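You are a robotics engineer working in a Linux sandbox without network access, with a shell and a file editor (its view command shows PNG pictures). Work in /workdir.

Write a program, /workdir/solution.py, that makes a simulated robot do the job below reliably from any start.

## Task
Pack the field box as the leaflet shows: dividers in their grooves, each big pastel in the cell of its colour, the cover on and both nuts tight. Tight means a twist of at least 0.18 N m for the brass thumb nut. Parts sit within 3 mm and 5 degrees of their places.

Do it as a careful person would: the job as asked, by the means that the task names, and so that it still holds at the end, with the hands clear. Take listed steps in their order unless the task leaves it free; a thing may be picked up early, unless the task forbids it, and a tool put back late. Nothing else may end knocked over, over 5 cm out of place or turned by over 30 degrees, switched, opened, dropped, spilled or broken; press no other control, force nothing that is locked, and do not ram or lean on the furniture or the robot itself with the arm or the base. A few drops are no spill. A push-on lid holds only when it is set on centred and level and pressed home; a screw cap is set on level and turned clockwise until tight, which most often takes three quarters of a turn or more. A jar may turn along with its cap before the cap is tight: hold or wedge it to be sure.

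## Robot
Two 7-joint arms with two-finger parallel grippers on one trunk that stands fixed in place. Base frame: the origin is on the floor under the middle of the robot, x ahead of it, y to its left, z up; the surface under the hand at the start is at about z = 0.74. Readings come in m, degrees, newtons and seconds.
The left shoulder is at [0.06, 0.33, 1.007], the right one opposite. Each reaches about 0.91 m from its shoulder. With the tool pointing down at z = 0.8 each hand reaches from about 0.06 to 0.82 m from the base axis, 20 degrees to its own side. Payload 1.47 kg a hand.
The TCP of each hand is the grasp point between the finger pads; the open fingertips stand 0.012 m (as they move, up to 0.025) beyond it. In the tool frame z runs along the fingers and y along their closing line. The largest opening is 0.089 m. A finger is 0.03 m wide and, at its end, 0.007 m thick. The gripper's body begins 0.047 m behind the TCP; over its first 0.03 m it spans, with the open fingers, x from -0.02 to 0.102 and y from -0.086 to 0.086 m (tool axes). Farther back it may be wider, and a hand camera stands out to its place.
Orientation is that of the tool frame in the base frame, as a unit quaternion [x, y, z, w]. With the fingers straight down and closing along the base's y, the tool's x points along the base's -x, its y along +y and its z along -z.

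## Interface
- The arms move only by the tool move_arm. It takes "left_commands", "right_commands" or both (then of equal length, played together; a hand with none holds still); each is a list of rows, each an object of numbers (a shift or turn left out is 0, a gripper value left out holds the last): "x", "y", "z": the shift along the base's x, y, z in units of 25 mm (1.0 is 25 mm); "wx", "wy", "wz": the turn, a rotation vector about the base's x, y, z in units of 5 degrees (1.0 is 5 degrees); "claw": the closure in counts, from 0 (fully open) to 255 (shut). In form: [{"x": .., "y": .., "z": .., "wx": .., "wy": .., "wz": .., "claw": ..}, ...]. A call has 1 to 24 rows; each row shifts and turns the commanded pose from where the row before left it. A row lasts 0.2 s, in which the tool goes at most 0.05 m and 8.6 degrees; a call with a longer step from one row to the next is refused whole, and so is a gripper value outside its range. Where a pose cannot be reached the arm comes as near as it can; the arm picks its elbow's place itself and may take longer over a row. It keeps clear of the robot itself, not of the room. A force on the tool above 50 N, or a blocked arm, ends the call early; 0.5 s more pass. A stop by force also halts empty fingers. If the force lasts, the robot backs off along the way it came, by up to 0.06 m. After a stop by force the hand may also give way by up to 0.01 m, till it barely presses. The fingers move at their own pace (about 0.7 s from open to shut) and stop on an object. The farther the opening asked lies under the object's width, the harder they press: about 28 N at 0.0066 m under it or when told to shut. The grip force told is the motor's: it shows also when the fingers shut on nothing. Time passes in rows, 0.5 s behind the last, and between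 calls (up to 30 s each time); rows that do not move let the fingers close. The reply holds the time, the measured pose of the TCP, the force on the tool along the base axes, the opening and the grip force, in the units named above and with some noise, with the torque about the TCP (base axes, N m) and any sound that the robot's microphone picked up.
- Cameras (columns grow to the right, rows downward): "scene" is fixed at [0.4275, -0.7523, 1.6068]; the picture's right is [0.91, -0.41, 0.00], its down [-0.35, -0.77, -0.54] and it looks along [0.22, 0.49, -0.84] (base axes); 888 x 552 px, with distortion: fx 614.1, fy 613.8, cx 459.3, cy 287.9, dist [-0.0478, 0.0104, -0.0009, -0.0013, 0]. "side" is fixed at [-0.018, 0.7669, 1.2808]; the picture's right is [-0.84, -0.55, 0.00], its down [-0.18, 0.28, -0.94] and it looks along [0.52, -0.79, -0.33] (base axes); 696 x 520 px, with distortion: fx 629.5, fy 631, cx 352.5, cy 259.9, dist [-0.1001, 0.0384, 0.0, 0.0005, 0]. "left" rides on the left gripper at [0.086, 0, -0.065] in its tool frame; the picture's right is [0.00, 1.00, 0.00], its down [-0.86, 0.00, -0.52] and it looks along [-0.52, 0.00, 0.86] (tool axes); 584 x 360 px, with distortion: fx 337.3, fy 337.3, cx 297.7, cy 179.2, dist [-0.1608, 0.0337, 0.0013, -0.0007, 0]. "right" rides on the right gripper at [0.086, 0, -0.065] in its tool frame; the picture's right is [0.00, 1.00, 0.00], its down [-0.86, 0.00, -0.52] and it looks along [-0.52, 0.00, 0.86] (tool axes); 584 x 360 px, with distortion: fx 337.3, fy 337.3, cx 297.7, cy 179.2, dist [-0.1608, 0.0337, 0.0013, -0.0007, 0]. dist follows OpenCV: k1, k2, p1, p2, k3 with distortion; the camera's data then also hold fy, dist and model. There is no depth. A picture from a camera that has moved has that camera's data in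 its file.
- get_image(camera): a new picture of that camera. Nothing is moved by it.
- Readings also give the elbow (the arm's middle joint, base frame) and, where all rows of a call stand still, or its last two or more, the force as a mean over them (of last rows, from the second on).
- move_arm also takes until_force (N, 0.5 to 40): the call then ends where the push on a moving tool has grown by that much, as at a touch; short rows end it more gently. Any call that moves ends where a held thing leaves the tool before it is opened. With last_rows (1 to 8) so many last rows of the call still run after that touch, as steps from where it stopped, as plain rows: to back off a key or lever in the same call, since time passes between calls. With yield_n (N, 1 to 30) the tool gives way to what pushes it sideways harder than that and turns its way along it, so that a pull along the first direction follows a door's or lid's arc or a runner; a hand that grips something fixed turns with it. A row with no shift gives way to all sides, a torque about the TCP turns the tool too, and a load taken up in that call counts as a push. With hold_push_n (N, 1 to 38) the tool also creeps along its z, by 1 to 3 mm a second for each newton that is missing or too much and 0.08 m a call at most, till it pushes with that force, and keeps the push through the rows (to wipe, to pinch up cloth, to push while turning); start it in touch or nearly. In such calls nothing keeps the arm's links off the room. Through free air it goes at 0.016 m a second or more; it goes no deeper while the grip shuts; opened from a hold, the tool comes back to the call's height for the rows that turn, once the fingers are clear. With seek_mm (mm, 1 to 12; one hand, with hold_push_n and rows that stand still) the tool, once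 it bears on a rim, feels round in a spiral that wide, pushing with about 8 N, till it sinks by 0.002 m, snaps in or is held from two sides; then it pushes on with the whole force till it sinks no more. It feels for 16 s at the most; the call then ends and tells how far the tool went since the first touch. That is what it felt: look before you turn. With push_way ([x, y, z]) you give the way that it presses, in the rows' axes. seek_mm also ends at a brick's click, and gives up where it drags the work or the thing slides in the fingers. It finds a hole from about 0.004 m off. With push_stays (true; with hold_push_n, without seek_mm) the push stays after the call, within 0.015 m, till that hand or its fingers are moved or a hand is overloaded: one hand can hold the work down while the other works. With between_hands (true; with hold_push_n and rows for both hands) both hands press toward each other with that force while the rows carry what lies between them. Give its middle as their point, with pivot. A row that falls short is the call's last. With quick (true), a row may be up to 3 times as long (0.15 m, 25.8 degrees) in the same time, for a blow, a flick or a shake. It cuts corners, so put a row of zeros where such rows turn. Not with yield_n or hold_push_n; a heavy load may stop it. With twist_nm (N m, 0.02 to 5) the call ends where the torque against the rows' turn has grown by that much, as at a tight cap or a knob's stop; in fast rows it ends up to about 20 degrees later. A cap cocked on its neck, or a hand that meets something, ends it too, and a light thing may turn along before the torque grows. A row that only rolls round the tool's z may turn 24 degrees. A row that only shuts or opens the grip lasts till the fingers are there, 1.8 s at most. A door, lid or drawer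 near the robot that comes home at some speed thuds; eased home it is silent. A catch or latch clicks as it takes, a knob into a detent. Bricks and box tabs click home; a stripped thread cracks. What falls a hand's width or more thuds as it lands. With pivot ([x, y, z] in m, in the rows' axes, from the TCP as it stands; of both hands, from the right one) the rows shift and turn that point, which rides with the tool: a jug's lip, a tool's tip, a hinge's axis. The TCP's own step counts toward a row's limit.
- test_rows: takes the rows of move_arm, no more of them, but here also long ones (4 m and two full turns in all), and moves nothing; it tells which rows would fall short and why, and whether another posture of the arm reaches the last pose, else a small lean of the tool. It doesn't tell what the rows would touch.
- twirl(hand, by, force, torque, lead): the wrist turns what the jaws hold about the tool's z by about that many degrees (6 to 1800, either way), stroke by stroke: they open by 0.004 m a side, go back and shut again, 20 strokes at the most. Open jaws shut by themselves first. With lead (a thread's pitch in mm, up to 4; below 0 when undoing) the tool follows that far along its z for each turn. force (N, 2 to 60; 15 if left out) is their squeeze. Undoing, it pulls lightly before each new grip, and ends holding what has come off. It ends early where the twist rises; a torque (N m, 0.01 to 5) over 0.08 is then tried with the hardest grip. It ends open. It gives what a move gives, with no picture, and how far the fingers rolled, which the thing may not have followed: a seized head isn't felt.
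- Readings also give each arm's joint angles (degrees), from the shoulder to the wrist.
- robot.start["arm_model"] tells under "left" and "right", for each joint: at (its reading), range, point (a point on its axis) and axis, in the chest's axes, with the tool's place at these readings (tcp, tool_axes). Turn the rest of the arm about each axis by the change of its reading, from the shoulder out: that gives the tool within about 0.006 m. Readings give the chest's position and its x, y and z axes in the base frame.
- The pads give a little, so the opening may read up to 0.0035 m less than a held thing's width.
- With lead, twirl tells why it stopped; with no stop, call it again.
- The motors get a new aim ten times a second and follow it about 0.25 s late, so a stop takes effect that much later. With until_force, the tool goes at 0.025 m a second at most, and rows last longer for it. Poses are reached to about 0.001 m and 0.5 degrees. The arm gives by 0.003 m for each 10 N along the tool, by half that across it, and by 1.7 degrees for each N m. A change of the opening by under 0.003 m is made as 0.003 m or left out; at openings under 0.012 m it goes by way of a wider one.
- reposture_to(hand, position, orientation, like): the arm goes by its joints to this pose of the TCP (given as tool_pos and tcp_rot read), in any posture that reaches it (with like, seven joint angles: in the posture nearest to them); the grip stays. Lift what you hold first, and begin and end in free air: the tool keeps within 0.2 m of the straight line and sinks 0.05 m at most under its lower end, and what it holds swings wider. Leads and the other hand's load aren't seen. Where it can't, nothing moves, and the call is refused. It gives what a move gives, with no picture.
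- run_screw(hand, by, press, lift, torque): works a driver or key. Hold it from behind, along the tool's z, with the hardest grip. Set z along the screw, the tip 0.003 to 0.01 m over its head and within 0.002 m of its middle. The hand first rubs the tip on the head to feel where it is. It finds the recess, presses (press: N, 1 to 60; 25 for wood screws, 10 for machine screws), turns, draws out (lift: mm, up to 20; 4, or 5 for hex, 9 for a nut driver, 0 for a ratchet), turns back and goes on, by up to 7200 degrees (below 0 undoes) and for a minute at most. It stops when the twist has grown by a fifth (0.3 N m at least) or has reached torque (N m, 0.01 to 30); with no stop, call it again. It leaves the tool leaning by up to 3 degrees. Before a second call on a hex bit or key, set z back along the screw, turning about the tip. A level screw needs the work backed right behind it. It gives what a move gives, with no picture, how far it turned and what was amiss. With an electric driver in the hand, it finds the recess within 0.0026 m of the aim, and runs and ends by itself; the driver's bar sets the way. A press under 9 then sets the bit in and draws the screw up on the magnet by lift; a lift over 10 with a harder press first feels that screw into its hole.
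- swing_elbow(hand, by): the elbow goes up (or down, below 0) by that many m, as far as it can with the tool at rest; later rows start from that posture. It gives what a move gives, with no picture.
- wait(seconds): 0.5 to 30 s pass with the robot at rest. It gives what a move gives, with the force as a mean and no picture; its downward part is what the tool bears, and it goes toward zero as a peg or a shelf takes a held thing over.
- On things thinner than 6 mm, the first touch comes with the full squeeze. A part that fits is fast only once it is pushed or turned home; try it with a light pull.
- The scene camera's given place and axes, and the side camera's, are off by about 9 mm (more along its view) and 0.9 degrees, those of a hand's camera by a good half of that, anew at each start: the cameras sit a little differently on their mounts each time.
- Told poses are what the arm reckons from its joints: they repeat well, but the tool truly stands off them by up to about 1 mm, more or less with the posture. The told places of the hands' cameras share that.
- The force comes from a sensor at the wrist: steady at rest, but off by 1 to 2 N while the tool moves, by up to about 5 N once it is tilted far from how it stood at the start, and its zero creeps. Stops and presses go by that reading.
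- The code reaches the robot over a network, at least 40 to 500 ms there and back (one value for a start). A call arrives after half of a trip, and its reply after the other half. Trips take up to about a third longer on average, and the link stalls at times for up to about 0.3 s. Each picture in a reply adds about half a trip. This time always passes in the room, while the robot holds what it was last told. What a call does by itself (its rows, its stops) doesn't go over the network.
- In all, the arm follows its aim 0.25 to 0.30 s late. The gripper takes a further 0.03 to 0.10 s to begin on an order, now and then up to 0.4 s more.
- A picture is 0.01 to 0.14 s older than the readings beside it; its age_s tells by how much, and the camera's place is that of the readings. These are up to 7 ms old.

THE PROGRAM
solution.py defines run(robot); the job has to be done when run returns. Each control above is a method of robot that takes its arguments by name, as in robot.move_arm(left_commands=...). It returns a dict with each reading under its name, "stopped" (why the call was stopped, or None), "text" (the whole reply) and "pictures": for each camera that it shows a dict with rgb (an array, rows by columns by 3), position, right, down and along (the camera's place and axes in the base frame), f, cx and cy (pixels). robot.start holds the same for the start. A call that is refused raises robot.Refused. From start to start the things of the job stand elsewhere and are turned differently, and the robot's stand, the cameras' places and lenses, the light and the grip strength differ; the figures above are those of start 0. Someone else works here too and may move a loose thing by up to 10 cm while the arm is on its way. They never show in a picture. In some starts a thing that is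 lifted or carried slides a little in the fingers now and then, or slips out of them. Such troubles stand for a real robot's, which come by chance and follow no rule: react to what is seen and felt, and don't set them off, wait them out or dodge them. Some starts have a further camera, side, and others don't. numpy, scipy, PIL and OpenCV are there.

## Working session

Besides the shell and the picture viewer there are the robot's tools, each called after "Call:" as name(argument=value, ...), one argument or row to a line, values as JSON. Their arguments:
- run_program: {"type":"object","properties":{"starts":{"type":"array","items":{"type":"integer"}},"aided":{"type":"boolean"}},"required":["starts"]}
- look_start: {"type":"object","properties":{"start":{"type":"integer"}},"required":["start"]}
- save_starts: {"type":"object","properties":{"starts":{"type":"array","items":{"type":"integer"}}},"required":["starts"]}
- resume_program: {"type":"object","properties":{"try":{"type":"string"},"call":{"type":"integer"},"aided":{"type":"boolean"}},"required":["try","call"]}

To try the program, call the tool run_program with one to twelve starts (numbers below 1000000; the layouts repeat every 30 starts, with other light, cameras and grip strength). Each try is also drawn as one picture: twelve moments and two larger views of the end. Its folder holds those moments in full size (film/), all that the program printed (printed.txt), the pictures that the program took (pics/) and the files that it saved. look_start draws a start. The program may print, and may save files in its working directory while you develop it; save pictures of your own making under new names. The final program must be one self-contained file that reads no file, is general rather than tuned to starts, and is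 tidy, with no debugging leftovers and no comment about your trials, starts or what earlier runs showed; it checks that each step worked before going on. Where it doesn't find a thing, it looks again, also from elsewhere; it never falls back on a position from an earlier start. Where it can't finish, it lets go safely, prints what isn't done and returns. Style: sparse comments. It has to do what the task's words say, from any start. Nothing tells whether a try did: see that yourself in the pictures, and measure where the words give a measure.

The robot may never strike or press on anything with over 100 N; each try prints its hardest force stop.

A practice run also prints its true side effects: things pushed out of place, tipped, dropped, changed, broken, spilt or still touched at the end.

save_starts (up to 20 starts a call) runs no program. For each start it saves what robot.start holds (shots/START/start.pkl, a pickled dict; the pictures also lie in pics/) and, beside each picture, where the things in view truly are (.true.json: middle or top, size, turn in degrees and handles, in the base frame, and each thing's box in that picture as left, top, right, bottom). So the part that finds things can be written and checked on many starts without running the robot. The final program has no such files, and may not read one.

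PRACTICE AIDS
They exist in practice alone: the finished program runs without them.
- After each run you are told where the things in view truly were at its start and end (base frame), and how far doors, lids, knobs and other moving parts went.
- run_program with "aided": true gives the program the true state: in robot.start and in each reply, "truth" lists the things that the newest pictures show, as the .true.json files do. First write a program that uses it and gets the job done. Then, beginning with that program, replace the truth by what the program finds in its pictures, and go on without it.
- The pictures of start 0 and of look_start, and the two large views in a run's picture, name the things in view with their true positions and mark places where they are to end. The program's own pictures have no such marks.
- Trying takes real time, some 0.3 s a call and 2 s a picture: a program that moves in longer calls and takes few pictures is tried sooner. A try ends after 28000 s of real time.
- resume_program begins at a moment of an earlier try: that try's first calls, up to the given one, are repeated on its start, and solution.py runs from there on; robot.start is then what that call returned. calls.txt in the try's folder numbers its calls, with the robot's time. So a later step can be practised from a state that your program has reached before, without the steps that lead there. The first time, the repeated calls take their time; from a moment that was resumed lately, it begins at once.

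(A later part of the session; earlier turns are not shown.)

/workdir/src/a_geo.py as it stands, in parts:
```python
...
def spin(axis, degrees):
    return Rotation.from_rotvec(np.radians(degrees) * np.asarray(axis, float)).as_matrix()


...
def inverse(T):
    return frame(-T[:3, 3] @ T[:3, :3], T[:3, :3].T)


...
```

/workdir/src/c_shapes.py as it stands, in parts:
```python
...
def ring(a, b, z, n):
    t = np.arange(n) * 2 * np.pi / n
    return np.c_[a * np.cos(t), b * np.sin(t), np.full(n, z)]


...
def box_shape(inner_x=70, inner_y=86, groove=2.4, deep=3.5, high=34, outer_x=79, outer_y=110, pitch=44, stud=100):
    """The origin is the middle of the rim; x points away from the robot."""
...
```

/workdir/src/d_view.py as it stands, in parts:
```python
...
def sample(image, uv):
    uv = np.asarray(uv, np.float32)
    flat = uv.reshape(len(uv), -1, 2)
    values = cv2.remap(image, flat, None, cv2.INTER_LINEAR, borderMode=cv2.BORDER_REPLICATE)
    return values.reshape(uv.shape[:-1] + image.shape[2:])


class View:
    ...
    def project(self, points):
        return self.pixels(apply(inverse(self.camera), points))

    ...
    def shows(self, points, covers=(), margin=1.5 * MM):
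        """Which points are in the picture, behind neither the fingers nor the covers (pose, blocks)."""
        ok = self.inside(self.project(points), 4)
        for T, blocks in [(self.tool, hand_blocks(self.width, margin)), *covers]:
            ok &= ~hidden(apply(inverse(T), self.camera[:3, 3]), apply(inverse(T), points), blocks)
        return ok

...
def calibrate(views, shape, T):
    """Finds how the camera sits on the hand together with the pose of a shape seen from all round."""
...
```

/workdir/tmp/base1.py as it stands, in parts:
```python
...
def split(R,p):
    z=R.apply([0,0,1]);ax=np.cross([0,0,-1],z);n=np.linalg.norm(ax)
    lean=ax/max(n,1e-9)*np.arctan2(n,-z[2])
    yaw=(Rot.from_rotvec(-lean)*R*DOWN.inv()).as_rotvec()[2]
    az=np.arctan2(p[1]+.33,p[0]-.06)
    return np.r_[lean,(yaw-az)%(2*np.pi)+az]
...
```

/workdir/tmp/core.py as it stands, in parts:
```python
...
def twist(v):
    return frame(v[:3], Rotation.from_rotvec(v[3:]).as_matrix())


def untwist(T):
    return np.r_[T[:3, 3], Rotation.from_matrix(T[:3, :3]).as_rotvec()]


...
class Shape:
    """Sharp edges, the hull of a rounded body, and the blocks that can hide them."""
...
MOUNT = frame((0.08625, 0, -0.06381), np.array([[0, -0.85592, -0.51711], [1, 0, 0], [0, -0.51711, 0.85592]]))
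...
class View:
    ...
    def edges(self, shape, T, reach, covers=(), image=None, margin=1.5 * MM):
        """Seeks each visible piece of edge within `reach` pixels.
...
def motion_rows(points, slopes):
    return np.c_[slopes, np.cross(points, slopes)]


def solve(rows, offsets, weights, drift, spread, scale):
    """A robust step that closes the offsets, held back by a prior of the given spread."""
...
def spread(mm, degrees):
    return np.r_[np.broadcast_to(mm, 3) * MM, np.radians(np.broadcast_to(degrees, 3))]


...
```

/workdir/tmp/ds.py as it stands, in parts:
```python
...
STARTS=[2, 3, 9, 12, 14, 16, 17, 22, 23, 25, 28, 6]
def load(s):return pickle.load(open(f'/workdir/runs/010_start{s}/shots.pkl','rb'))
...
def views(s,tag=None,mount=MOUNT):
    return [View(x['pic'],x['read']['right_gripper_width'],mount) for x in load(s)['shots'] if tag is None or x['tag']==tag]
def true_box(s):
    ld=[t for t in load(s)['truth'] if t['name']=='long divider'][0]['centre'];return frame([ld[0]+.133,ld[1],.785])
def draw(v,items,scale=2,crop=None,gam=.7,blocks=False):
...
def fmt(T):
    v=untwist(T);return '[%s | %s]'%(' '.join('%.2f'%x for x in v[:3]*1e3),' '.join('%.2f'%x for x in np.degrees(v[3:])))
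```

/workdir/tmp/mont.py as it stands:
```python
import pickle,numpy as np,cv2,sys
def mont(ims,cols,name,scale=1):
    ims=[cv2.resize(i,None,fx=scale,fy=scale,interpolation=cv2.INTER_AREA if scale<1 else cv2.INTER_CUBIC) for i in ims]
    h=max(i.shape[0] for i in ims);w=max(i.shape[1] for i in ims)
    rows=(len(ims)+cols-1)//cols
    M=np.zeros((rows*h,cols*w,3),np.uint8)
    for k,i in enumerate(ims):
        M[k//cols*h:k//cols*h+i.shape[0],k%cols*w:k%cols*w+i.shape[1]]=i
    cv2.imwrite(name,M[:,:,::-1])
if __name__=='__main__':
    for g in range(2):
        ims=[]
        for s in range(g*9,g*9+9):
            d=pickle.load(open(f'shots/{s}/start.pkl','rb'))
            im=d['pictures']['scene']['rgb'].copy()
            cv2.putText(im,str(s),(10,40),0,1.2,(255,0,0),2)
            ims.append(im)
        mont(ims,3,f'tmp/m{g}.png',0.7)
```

View /workdir/tmp/a.png

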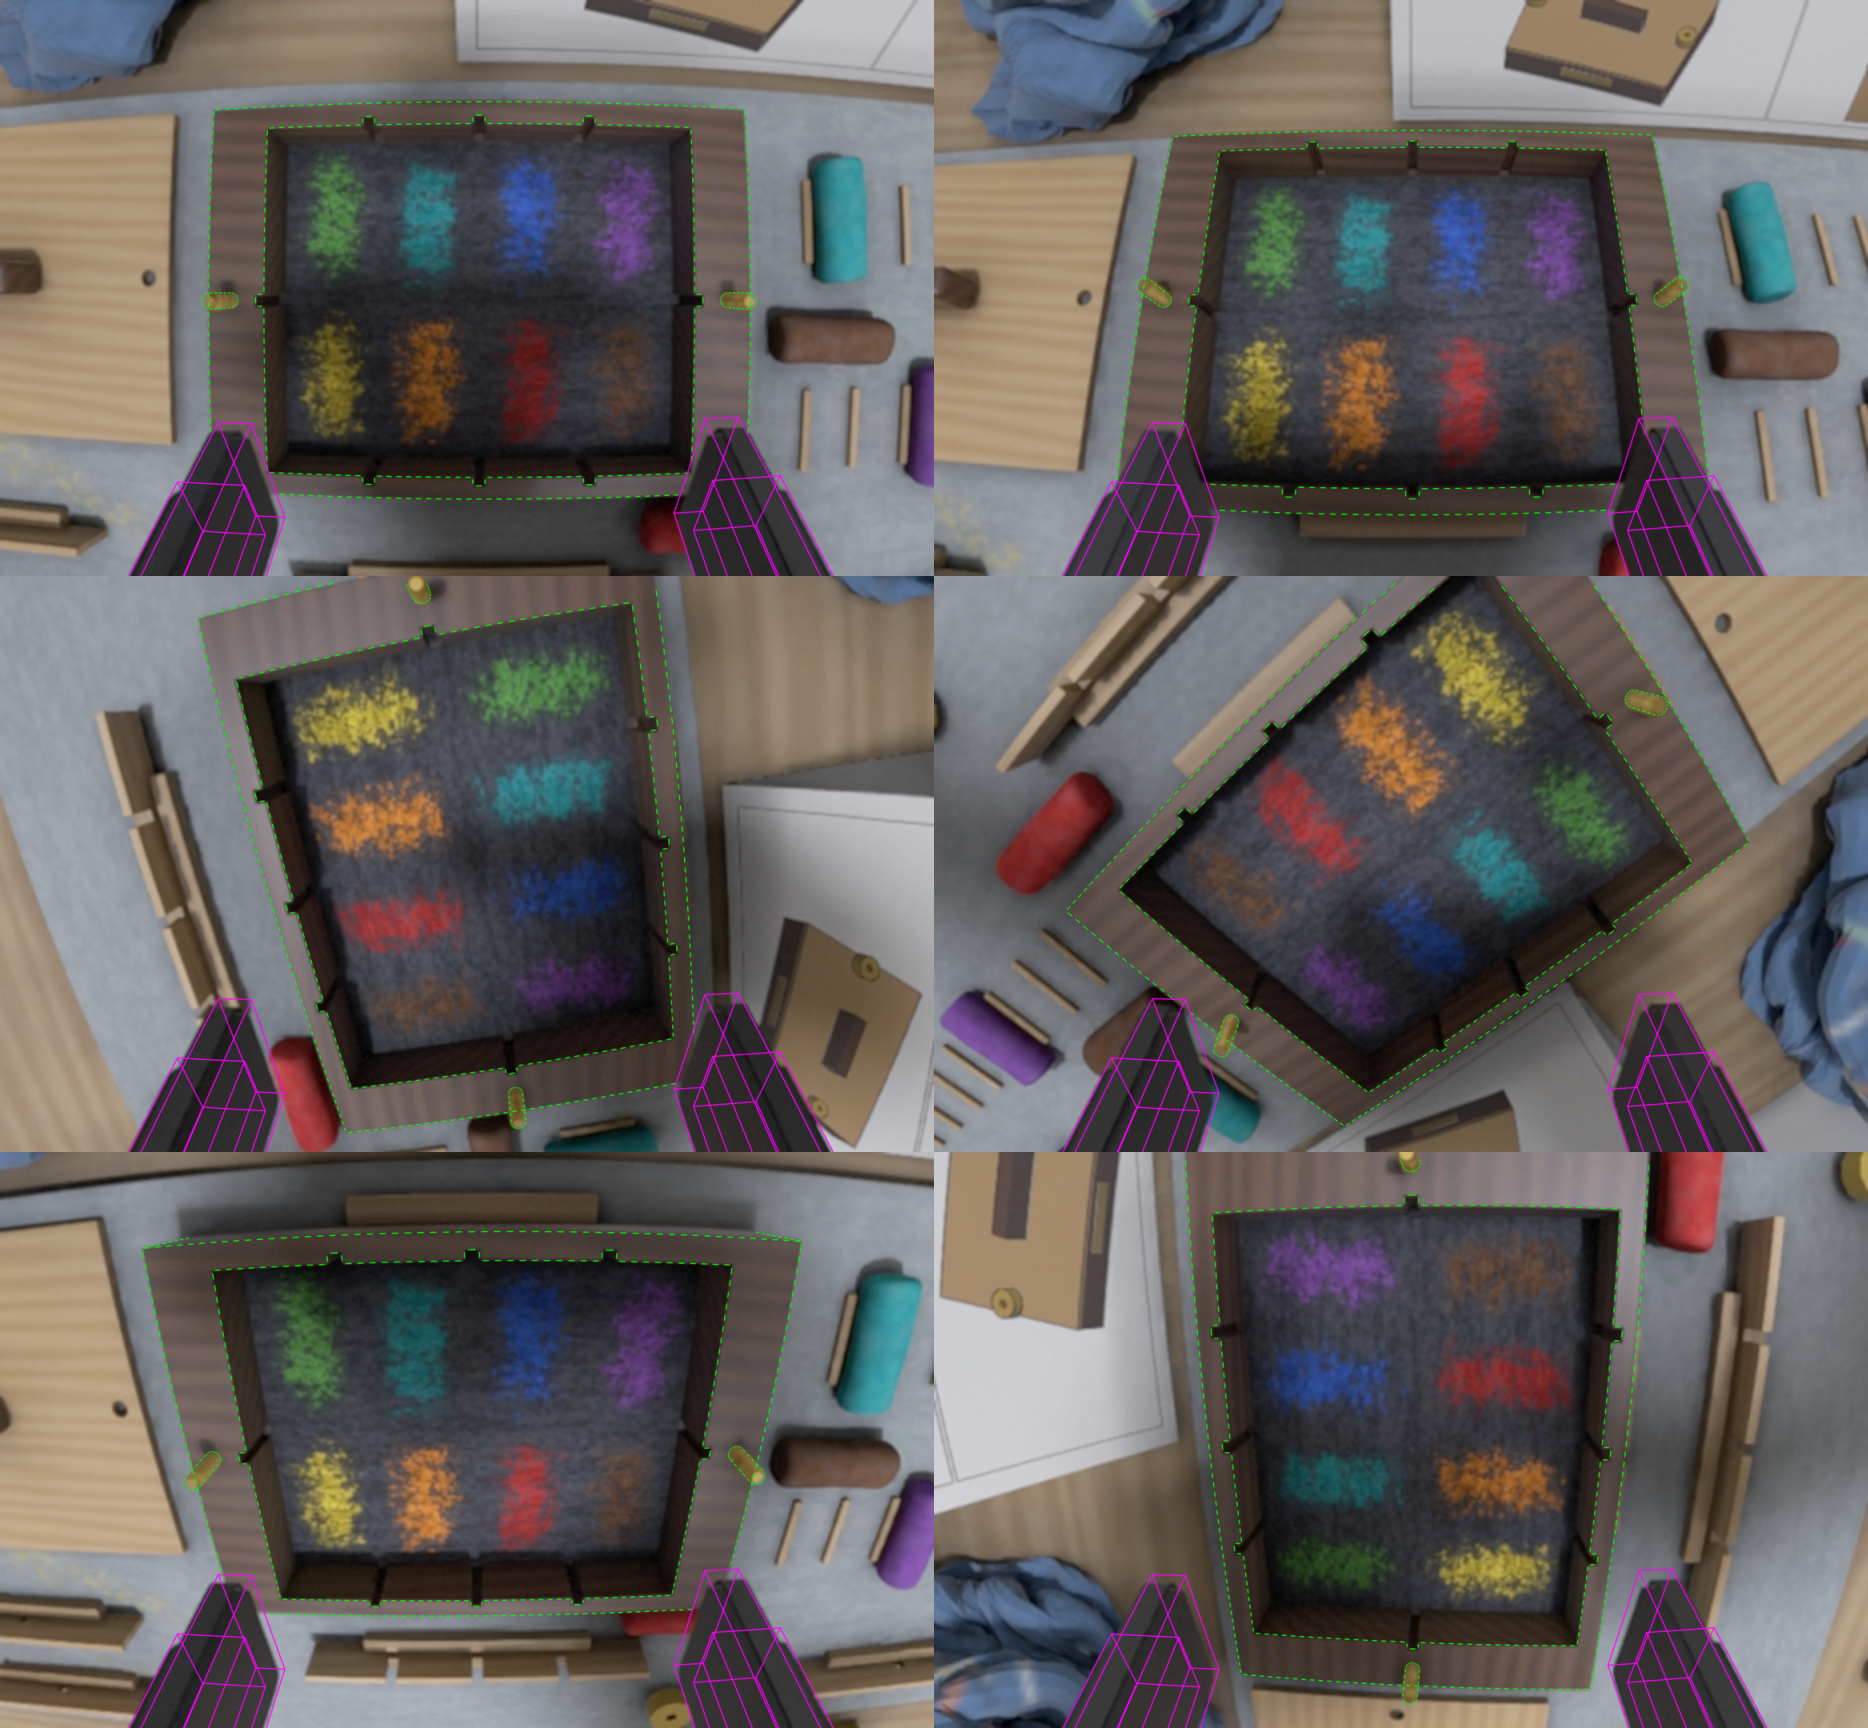

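```bash
cd /workdir; cat > tmp/t1.py <<'E'
import sys;sys.path.insert(0,'/workdir/tmp')
from ds import *
import time
B=box_shape();M={}
for s in STARTS:
    V=views(s,'box')+views(s,'survey');t=time.time()
    m,T,q=calibrate(V,B,true_box(s));M[s]=m,T
    print(s,fmt(inverse(MOUNT)@m),fmt(inverse(true_box(s))@T),round(q,2),round(time.time()-t,1))
pickle.dump(M,open('tmp/cal.pkl','wb'))
ims=[]
for s in (2,3,9,17):
    V=views(s,'survey',M[s][0]);v=V[0];v.rgb=np.max([x.rgb for x in V],0)
    im=draw(v,[],scale=4,blocks=s<4,gam=.45);ims+=[im[230*4:,60*4:180*4],im[230*4:,390*4:510*4]]
mont(ims,4,'tmp/a.png',1)
E
python tmp/t1.py
```

```text
2 [6.85 1.19 -9.75 | 0.15 -0.15 -0.00] [-0.94 0.50 -1.19 | -0.04 0.13 -0.03] 0.93 0.6
3 [-4.11 3.13 -2.65 | -0.19 -0.38 -0.86] [-0.28 0.30 -1.15 | 0.00 0.02 -0.02] 0.94 0.5
9 [-4.66 -0.42 -9.66 | -0.07 0.31 0.24] [0.01 -0.24 -0.82 | -0.04 -0.01 -0.02] 0.94 0.5
12 [5.38 1.22 -6.47 | 0.39 -0.40 0.26] [0.18 0.28 -0.87 | -0.03 -0.01 0.01] 0.94 0.5
14 [3.97 -4.17 5.95 | 0.24 -0.25 0.54] [-0.01 -0.09 -0.20 | 0.00 0.02 -0.03] 0.87 0.5
16 [3.18 -1.11 7.99 | 0.25 -0.09 -0.17] [0.33 0.50 -1.92 | 0.05 0.01 -0.04] 0.92 0.5
17 [1.23 1.85 3.13 | -0.06 0.10 0.47] [-0.15 -1.31 -1.34 | 0.02 -0.05 -0.04] 0.83 0.5
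22 [-0.43 -4.48 -5.42 | -0.29 0.37 0.33] [-0.44 0.05 -1.53 | -0.05 0.09 -0.04] 0.92 0.5
23 [-3.80 4.08 2.29 | -0.00 0.12 -0.35] [0.59 -1.11 -1.37 | -0.03 -0.05 -0.12] 0.94 0.5
25 [3.36 -1.72 -12.06 | -0.01 -0.40 0.02] [-0.15 -0.31 -1.24 | -0.11 -0.01 0.04] 0.83 0.6
28 [2.56 -2.17 2.70 | -0.11 -0.34 -0.06] [0.39 0.65 -1.60 | -0.01 0.01 0.04] 0.88 0.5
6 [-0.22 -4.14 0.34 | 0.29 -0.04 0.47] [-0.48 0.54 0.03 | -0.03 0.04 -0.05] 0.93 0.5
```

View /workdir/tmp/a.png

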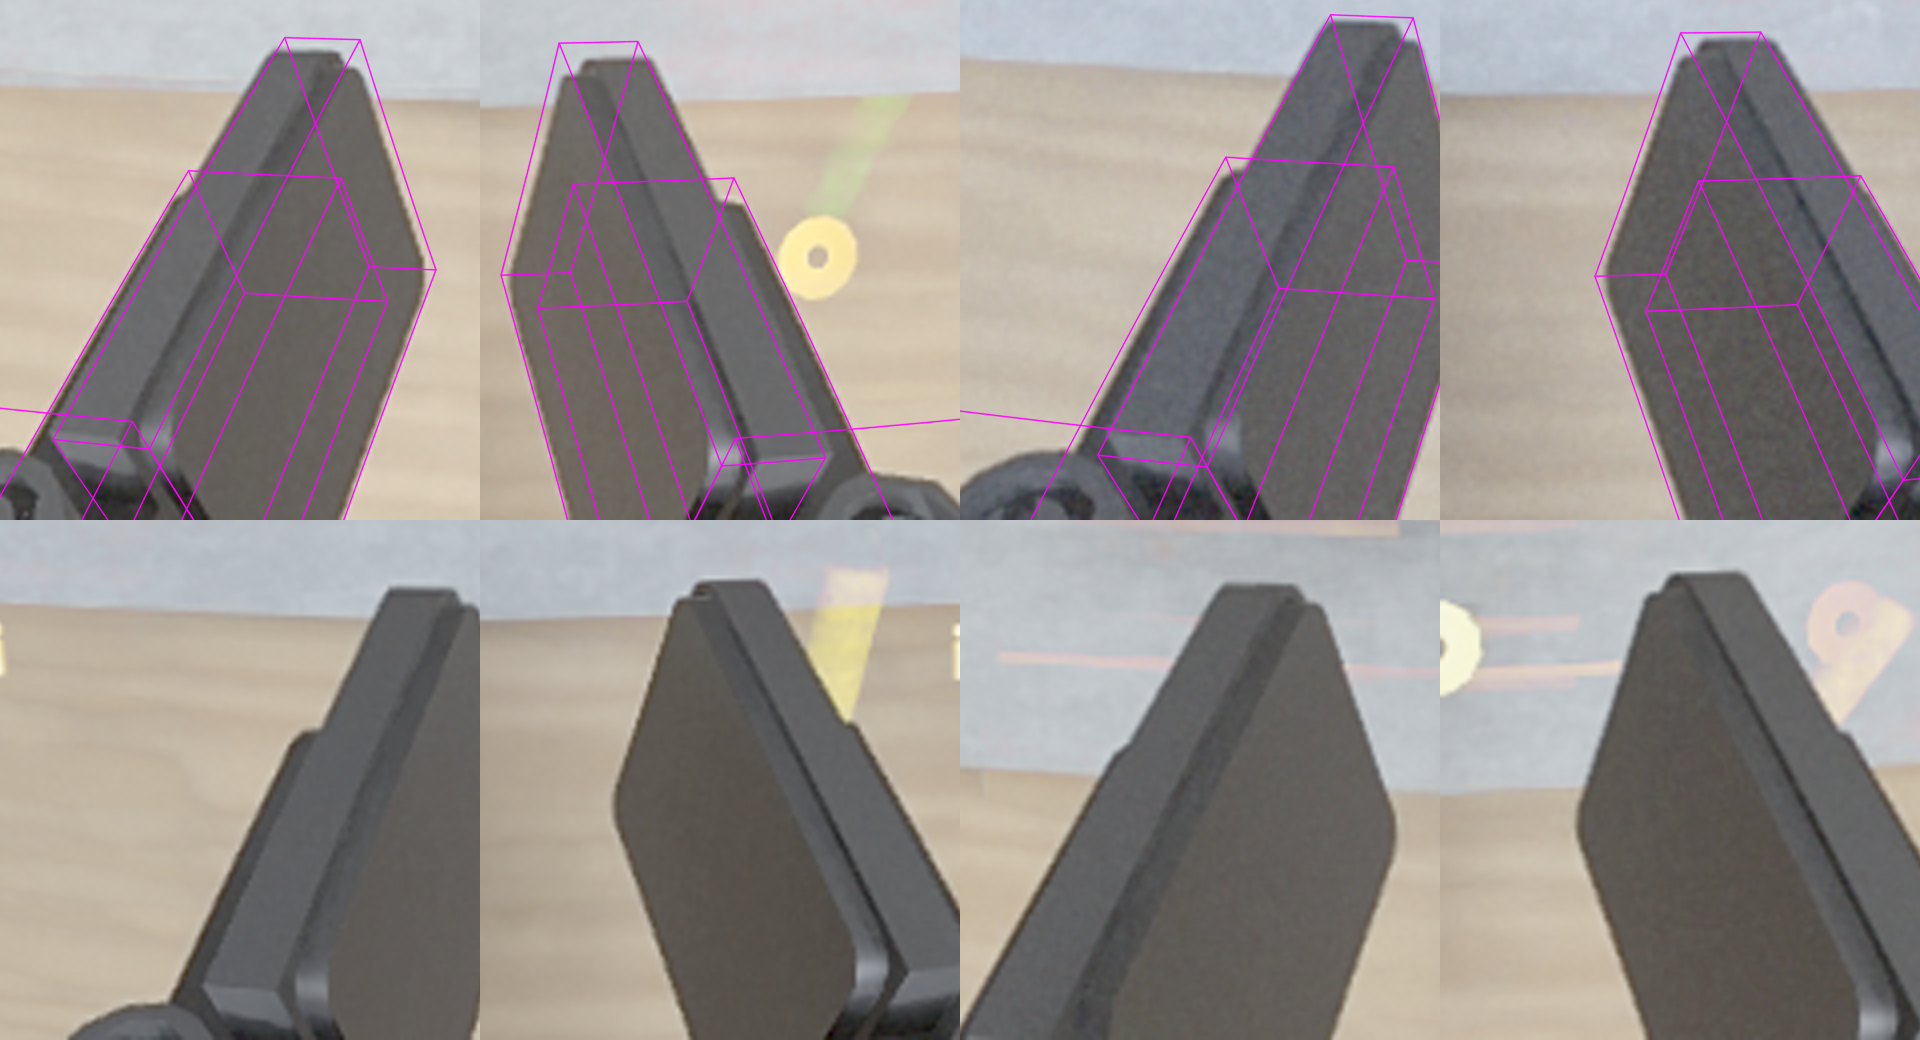

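```bash
cd /workdir; cat >> tmp/ds.py <<'E'
def fit_dims(make,dims,groups,prior,reach=3,its=4,verbose=True,**opt):
    """groups: list of [views, T]; T in base, or ('tool',H)"""
    names=list(dims);x=np.array([dims[n] for n in names],float);G0=[g[1] for g in groups]
    for it in range(its):
        S=make(**dict(zip(names,x)));D=[(make(**dict(zip(names,x+1e-3*np.eye(len(x))[i]))).points-S.points)/1e-3 for i in range(len(x))]
        key={tuple(p):i for i,p in enumerate(S.points)}
        R=[];O=[];W=[];n=len(groups)
        for gi,g in enumerate(groups):
            for v in g[0]:
                T=v.tool@g[1] if len(g)>2 else g[1]
                p,sl,o,w=v.edges(S,T,reach,**opt);idx=[key[tuple(q)] for q in p]
                r=np.zeros((len(p),len(x)+6*n));r[:,:len(x)]=np.array([np.sum(d[idx]*sl,1) for d in D]).T;r[:,len(x)+6*gi:len(x)+6*gi+6]=motion_rows(p,sl)
                R.append(r);O.append(o);W.append(w)
        R,O,W=map(np.concatenate,(R,O,W))
        st=solve(R,O,W,np.r_[np.zeros(len(x)),np.concatenate([untwist(inverse(a)@g[1]) for a,g in zip(G0,groups)])],np.r_[np.ones(len(x)),np.tile(prior,n)],max(.5,reach*.3-it*.2))
        x+=st[:len(x)]
        for gi,g in enumerate(groups):g[1]=g[1]@twist(st[len(x)+6*gi:len(x)+6*gi+6])
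    if verbose:print({k:round(v,2) for k,v in zip(names,x)},np.median(abs(O-R@st)))
    return dict(zip(names,x))
E
cat > tmp/t2.py <<'E'
import sys;sys.path.insert(0,'/workdir/tmp')
from ds import *
import core
M=pickle.load(open('tmp/cal.pkl','rb'))
G=[[[v],M[s][1]] for s in (2,3,9,12,16,23) for v in views(s,'box',M[s][0])]
def mk(**k):
    return box_shape(**k)
d=fit_dims(mk,dict(inner_x=70.01,inner_y=86.01,groove=2.4,deep=3.5,outer_x=79.01,pitch=44.01,stud=100),G,spread(1,.3))
def finger(pad_y=44.4,pad_z=10.4,pad_x=14,plate_y=51.4,plate_z=12.4,rib_y=58,plate_x=15,rib_x=8):
    L=[]
    for s in (1,-1):
        L+=[[(11,s*pad_y,pad_z),(-11,s*pad_y,pad_z)],[(-pad_x,s*pad_y,6),(-pad_x,s*pad_y,-14.5)],[(plate_x,s*plate_y,10),(plate_x,s*plate_y,-2)],[(plate_x,s*47.5,plate_z),(plate_x,s*50,plate_z)],[(rib_x,s*rib_y,-3),(rib_x,s*rib_y,-20)]]
    return Shape(L,spacing=2.03)
core.hand_blocks=lambda *a:[]
G=[]
for s in STARTS:
    V=views(s,'survey',M[s][0]);V[0].image=np.median([x.image for x in V],0).astype(np.float32);G.append([V[:1],np.eye(4),'tool'])
d=fit_dims(finger,dict(pad_y=44.4,pad_z=10.4,pad_x=14,plate_y=51.4,plate_z=12.4,rib_y=58),G,spread(.5,.1),reach=5,its=6)
d=fit_dims(finger,d,G,spread(1,.1),reach=2.5,its=4)
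for s,g in zip(STARTS,G):print(s,fmt(g[1]),fmt(inverse(true_box(s))@M[s][1]))
E
python tmp/t2.py
```

```text
{'inner_x': np.float64(70.18), 'inner_y': np.float64(86.23), 'groove': np.float64(2.47), 'deep': np.float64(3.47), 'outer_x': np.float64(79.1), 'pitch': np.float64(44.07), 'stud': np.float64(100.0)} 0.14711098338727036
{'pad_y': np.float64(44.85), 'pad_z': np.float64(11.95), 'pad_x': np.float64(15.41), 'plate_y': np.float64(52.03), 'plate_z': np.float64(11.23), 'rib_y': np.float64(58.24)} 0.07637933554117829
{'pad_y': np.float64(44.81), 'pad_z': np.float64(11.88), 'pad_x': np.float64(15.35), 'plate_y': np.float64(52.0), 'plate_z': np.float64(11.19), 'rib_y': np.float64(58.21)} 0.06908691917363916
2 [0.00 0.05 -0.33 | -0.07 -0.01 0.11] [-0.94 0.50 -1.19 | -0.04 0.13 -0.03]
3 [-0.00 0.31 0.67 | -0.03 -0.01 0.02] [-0.28 0.30 -1.15 | 0.00 0.02 -0.02]
9 [-0.02 -0.07 0.06 | -0.09 -0.04 0.05] [0.01 -0.24 -0.82 | -0.04 -0.01 -0.02]
12 [0.00 0.26 0.12 | -0.01 -0.02 0.04] [0.18 0.28 -0.87 | -0.03 -0.01 0.01]
14 [0.31 0.02 -0.57 | -0.03 -0.02 0.01] [-0.01 -0.09 -0.20 | 0.00 0.02 -0.03]
16 [-0.06 -0.13 0.78 | -0.06 0.01 0.04] [0.33 0.50 -1.92 | 0.05 0.01 -0.04]
17 [0.54 0.58 0.46 | 0.02 -0.03 -0.01] [-0.15 -1.31 -1.34 | 0.02 -0.05 -0.04]
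22 [0.09 0.18 -0.23 | -0.05 -0.03 0.05] [-0.44 0.05 -1.53 | -0.05 0.09 -0.04]
23 [0.03 0.17 0.07 | -0.06 0.01 0.05] [0.59 -1.11 -1.37 | -0.03 -0.05 -0.12]
25 [-0.45 0.09 -0.34 | 0.00 0.00 0.02] [-0.15 -0.31 -1.24 | -0.11 -0.01 0.04]
28 [0.09 -0.05 0.62 | -0.12 -0.02 0.10] [0.39 0.65 -1.60 | -0.01 0.01 0.04]
6 [0.14 -0.29 -1.30 | -0.09 0.00 0.08] [-0.48 0.54 0.03 | -0.03 0.04 -0.05]
```

```bash
cd /workdir; cat > tmp/t3.py <<'E'
import sys;sys.path.insert(0,'/workdir/tmp')
from ds import *
M=pickle.load(open('tmp/cal.pkl','rb'))
from collections import defaultdict
C=defaultdict(list);rng=np.random.default_rng(0)
for s in STARTS:
    D=load(s);V=views(s,None,M[s][0]);B=M[s][1];b=B[:3,3]
    def get(v,P):
        P=P[v.shows(P)];return sample(cv2.GaussianBlur(v.rgb,(0,0),1.2),v.project(P)) if len(P) else np.zeros((0,3))
    board=np.c_[b[0]+rng.uniform(-.2,-.16,200),b[1]+rng.uniform(0,.15,200),np.full(200,.751)]
    wb=np.median(np.concatenate([get(v,board) for v in V[:3]]),0);print(s,wb.round(),[np.round(np.median(get(v,board),0)/wb,2) for v in V[:12] if len(get(v,board))>50][1:5])
    for v,x in zip(V,D['shots']):
        def add(n,P):C[n].append(get(v,P)/wb)
        add('board',board[:20]);add('table',np.c_[b[0]+rng.uniform(-.35,-.3,20),b[1]+rng.uniform(-.2,.1,20),np.full(20,.74)])
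        add('box',b+np.c_[rng.uniform(-.07,.07,20),rng.choice([-1,1],20)*rng.uniform(.092,.106,20),np.zeros(20)])
        for t in x['truth']:
            c=np.array(t['centre']);n=t['name'];R=spin(Z,t['yaw'])
            if 'pastel' in n:add(n.split()[1],c+np.c_[rng.uniform(-.02,.02,20),rng.uniform(-.006,.006,20),np.zeros(20)]@R.T)
            if 'nut' in n:add('nut',c+ring(.007,.007,0.004,12))
            if 'cover' in n:add('handle',c+np.c_[rng.uniform(-.03,.03,20),rng.uniform(-.003,.003,20),np.full(20,.015)]@R.T);add('cover',c+np.c_[rng.uniform(-.09,.09,20),rng.uniform(.05,.07,20),np.full(20,-.011)]@R.T)
            if 'divider' in n:add('divider',c+np.c_[rng.uniform(-.06,.06,10),np.zeros(10),np.full(10,.011)]@R.T)
im=np.full((1000,1400,3),255,np.uint8)
for n,c in C.items():
    c=np.concatenate(c);f=(c-c.mean(1,keepdims=True))/(c.mean(1,keepdims=True)+.06);u=(f[:,0]-f[:,1]);w=(f[:,0]+f[:,1])/2-f[:,2]
    print('%8s'%n,len(c),np.median(c,0).round(2),'u',np.percentile(u,[2,10,50,90,98]).round(2),'w',np.percentile(w,[2,10,50,90,98]).round(2),'L',np.percentile(c.mean(1),[2,10,50,90,98]).round(2))
    col=tuple(int(x) for x in np.clip(np.median(c,0)*150,0,255))
    for a,bb in zip(u[::3],w[::3]):cv2.circle(im,(int(550+a*350),int(550-bb*300)),1,col,-1)
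    cv2.putText(im,n,(int(550+np.median(u)*350),int(550-np.median(w)*300)),0,.5,(0,0,0),1)
mont([im],1,'tmp/a.png')
E
python tmp/t3.py
```

```text
2 [143. 151. 158.] [array([0.81, 0.81, 0.81], dtype=float32), array([1.04, 1.04, 1.04], dtype=float32), array([0.94, 0.94, 0.93], dtype=float32), array([1.03, 1.03, 1.02], dtype=float32)]Traceback (most recent call last):
  File "/workdir/tmp/t3.py", line 17, in <module>
    c=np.array(t['centre']);n=t['name'];R=spin(Z,t['yaw'])
                                                 ~^^^^^^^
KeyError: 'yaw'
```

View /workdir/tmp/a.png

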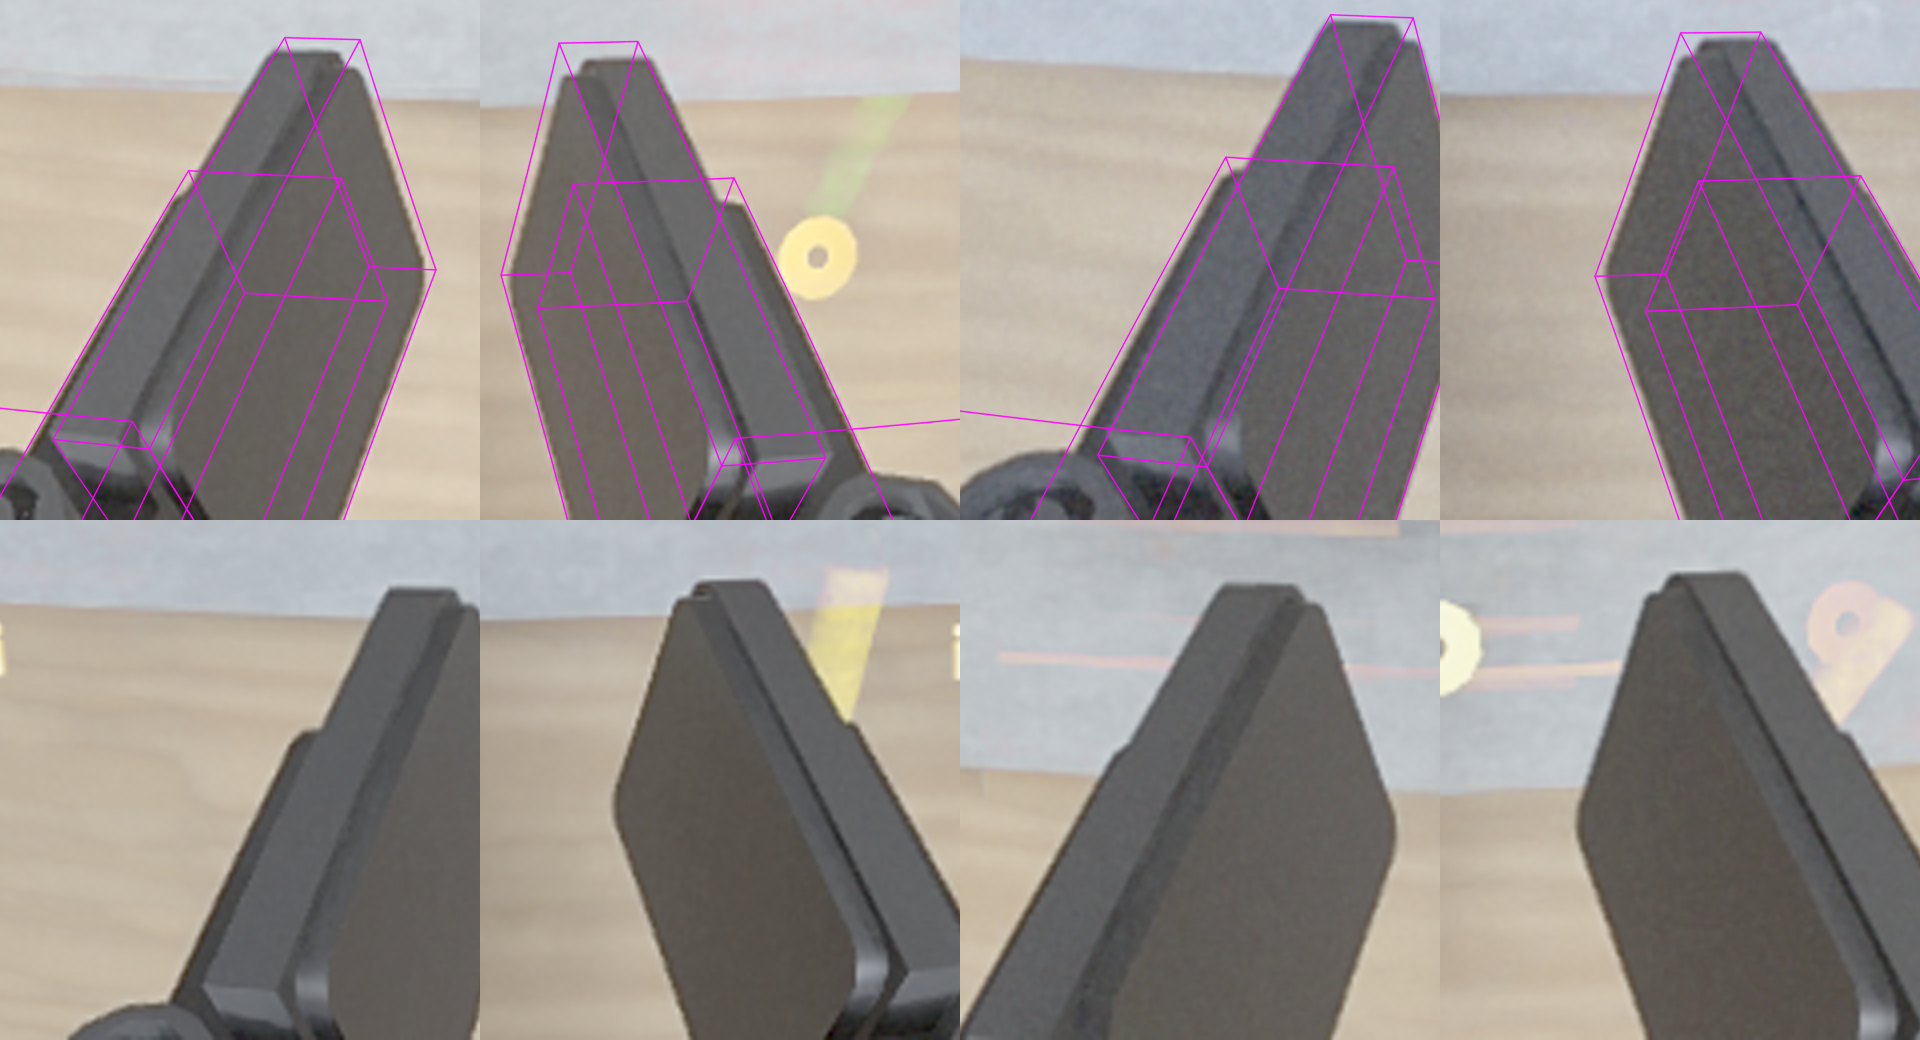

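```bash
cd /workdir; sed -i "s/R=spin(Z,t\['yaw'\])/R=spin(Z,t.get('yaw',0))\n            if 'yaw' not in t:C.setdefault('odd',[np.ones((1,3))]);odd=t;continue/" tmp/t3.py; echo "print(odd)" >> tmp/t3.py; sed -i 's/;print(s,wb.round().*$/;print(s,wb.round())/' tmp/t3.py; python tmp/t3.py
```

```text
2 [143. 151. 158.]
3 [128. 141. 160.]
9 [122. 132. 141.]
12 [148. 146. 143.]
14 [123. 132. 140.]
16 [116. 122. 132.]
17 [133. 141. 148.]
22 [119. 118. 123.]
23 [173. 167. 161.]
25 [132. 136. 150.]
28 [127. 143. 158.]
6 [122. 129. 138.]
   board 2214 [0.97 0.98 0.98] u [-0.04 -0.03  0.    0.02  0.19] w [-0.12 -0.08  0.    0.04  0.38] L [0.42 0.53 0.98 1.12 1.22]
   table 798 [1.07 0.85 0.63] u [0.18 0.21 0.24 0.27 0.28] w [0.28 0.33 0.37 0.4  0.42] L [0.36 0.42 0.85 1.02 1.1 ]
     box 2319 [0.6  0.45 0.38] u [0.15 0.2  0.28 0.33 0.35] w [0.1  0.16 0.26 0.34 0.63] L [0.22 0.34 0.48 0.6  0.74]
 divider 3576 [0.99 0.77 0.56] u [0.15 0.21 0.26 0.31 0.33] w [0.2  0.31 0.4  0.46 0.48] L [0.38 0.46 0.78 1.1  1.21]
  yellow 1951 [1.34 1.13 0.28] u [0.11 0.18 0.24 0.29 0.31] w [0.85 0.91 0.98 1.04 1.08] L [0.44 0.52 0.92 1.1  1.19]
  orange 1547 [1.27 0.61 0.21] u [0.69 0.8  0.86 0.92 0.95] w [0.84 0.9  0.98 1.04 1.08] L [0.32 0.4  0.7  0.91 0.98]
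     red 2670 [1.19 0.28 0.27] u [1.22 1.3  1.42 1.53 1.59] w [0.59 0.65 0.73 0.79 0.83] L [0.24 0.31 0.58 0.69 0.74]
   brown 2064 [0.58 0.38 0.28] u [0.35 0.39 0.44 0.49 0.54] w [0.31 0.36 0.43 0.49 0.54] L [0.15 0.2  0.41 0.5  0.55]
   green 1802 [0.45 0.82 0.33] u [-0.68 -0.67 -0.63 -0.59 -0.56] w [0.42 0.46 0.53 0.57 0.61] L [0.21 0.3  0.53 0.71 0.78]
    teal 2448 [0.26 0.92 0.94] u [-0.93 -0.9  -0.85 -0.78 -0.75] w [-0.56 -0.52 -0.45 -0.4  -0.38] L [0.25 0.42 0.71 0.81 0.88]
    blue 1586 [0.27 0.43 1.03] u [-0.3  -0.28 -0.26 -0.22 -0.2 ] w [-1.2  -1.16 -1.08 -0.98 -0.92] L [0.23 0.32 0.58 0.71 0.75]
  purple 2597 [0.71 0.38 0.91] u [0.38 0.41 0.46 0.49 0.53] w [-0.61 -0.57 -0.49 -0.44 -0.4 ] L [0.24 0.34 0.67 0.79 0.85]
  handle 949 [0.54 0.39 0.32] u [0.2  0.24 0.3  0.34 0.35] w [0.13 0.2  0.3  0.34 0.36] L [0.23 0.27 0.42 0.51 0.59]
   cover 1142 [1.25 0.97 0.67] u [0.2  0.23 0.28 0.31 0.32] w [0.28 0.35 0.44 0.47 0.48] L [0.62 0.86 0.96 1.07 1.14]
     nut 3193 [0.8  0.59 0.29] u [-0.06  0.01  0.3   0.39  0.51] w [-0.17 -0.08  0.73  0.82  0.91] L [0.15 0.2  0.54 1.25 1.58]
     odd 1 [1. 1. 1.] u [0. 0. 0. 0. 0.] w [0. 0. 0. 0. 0.] L [1. 1. 1. 1. 1.]
{'name': 'blue painting t-shirt', 'centre': [0.953, -0.022, 0.784], 'corners': [[0.869, 0.078, 0.742], [0.89, -0.098, 0.801], [1.043, -0.093, 0.743], [1.018, 0.125, 0.747]], 'top_z': 0.884, 'own_corners': [[1.047, -0.014, 0.744], [0.943, -0.04, 0.742], [1.034, 0.107, 0.752], [1.022, -0.082, 0.741]], 'lies_open': 0.12, 'neck': [0.843, 0.01, 0.745]}
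```

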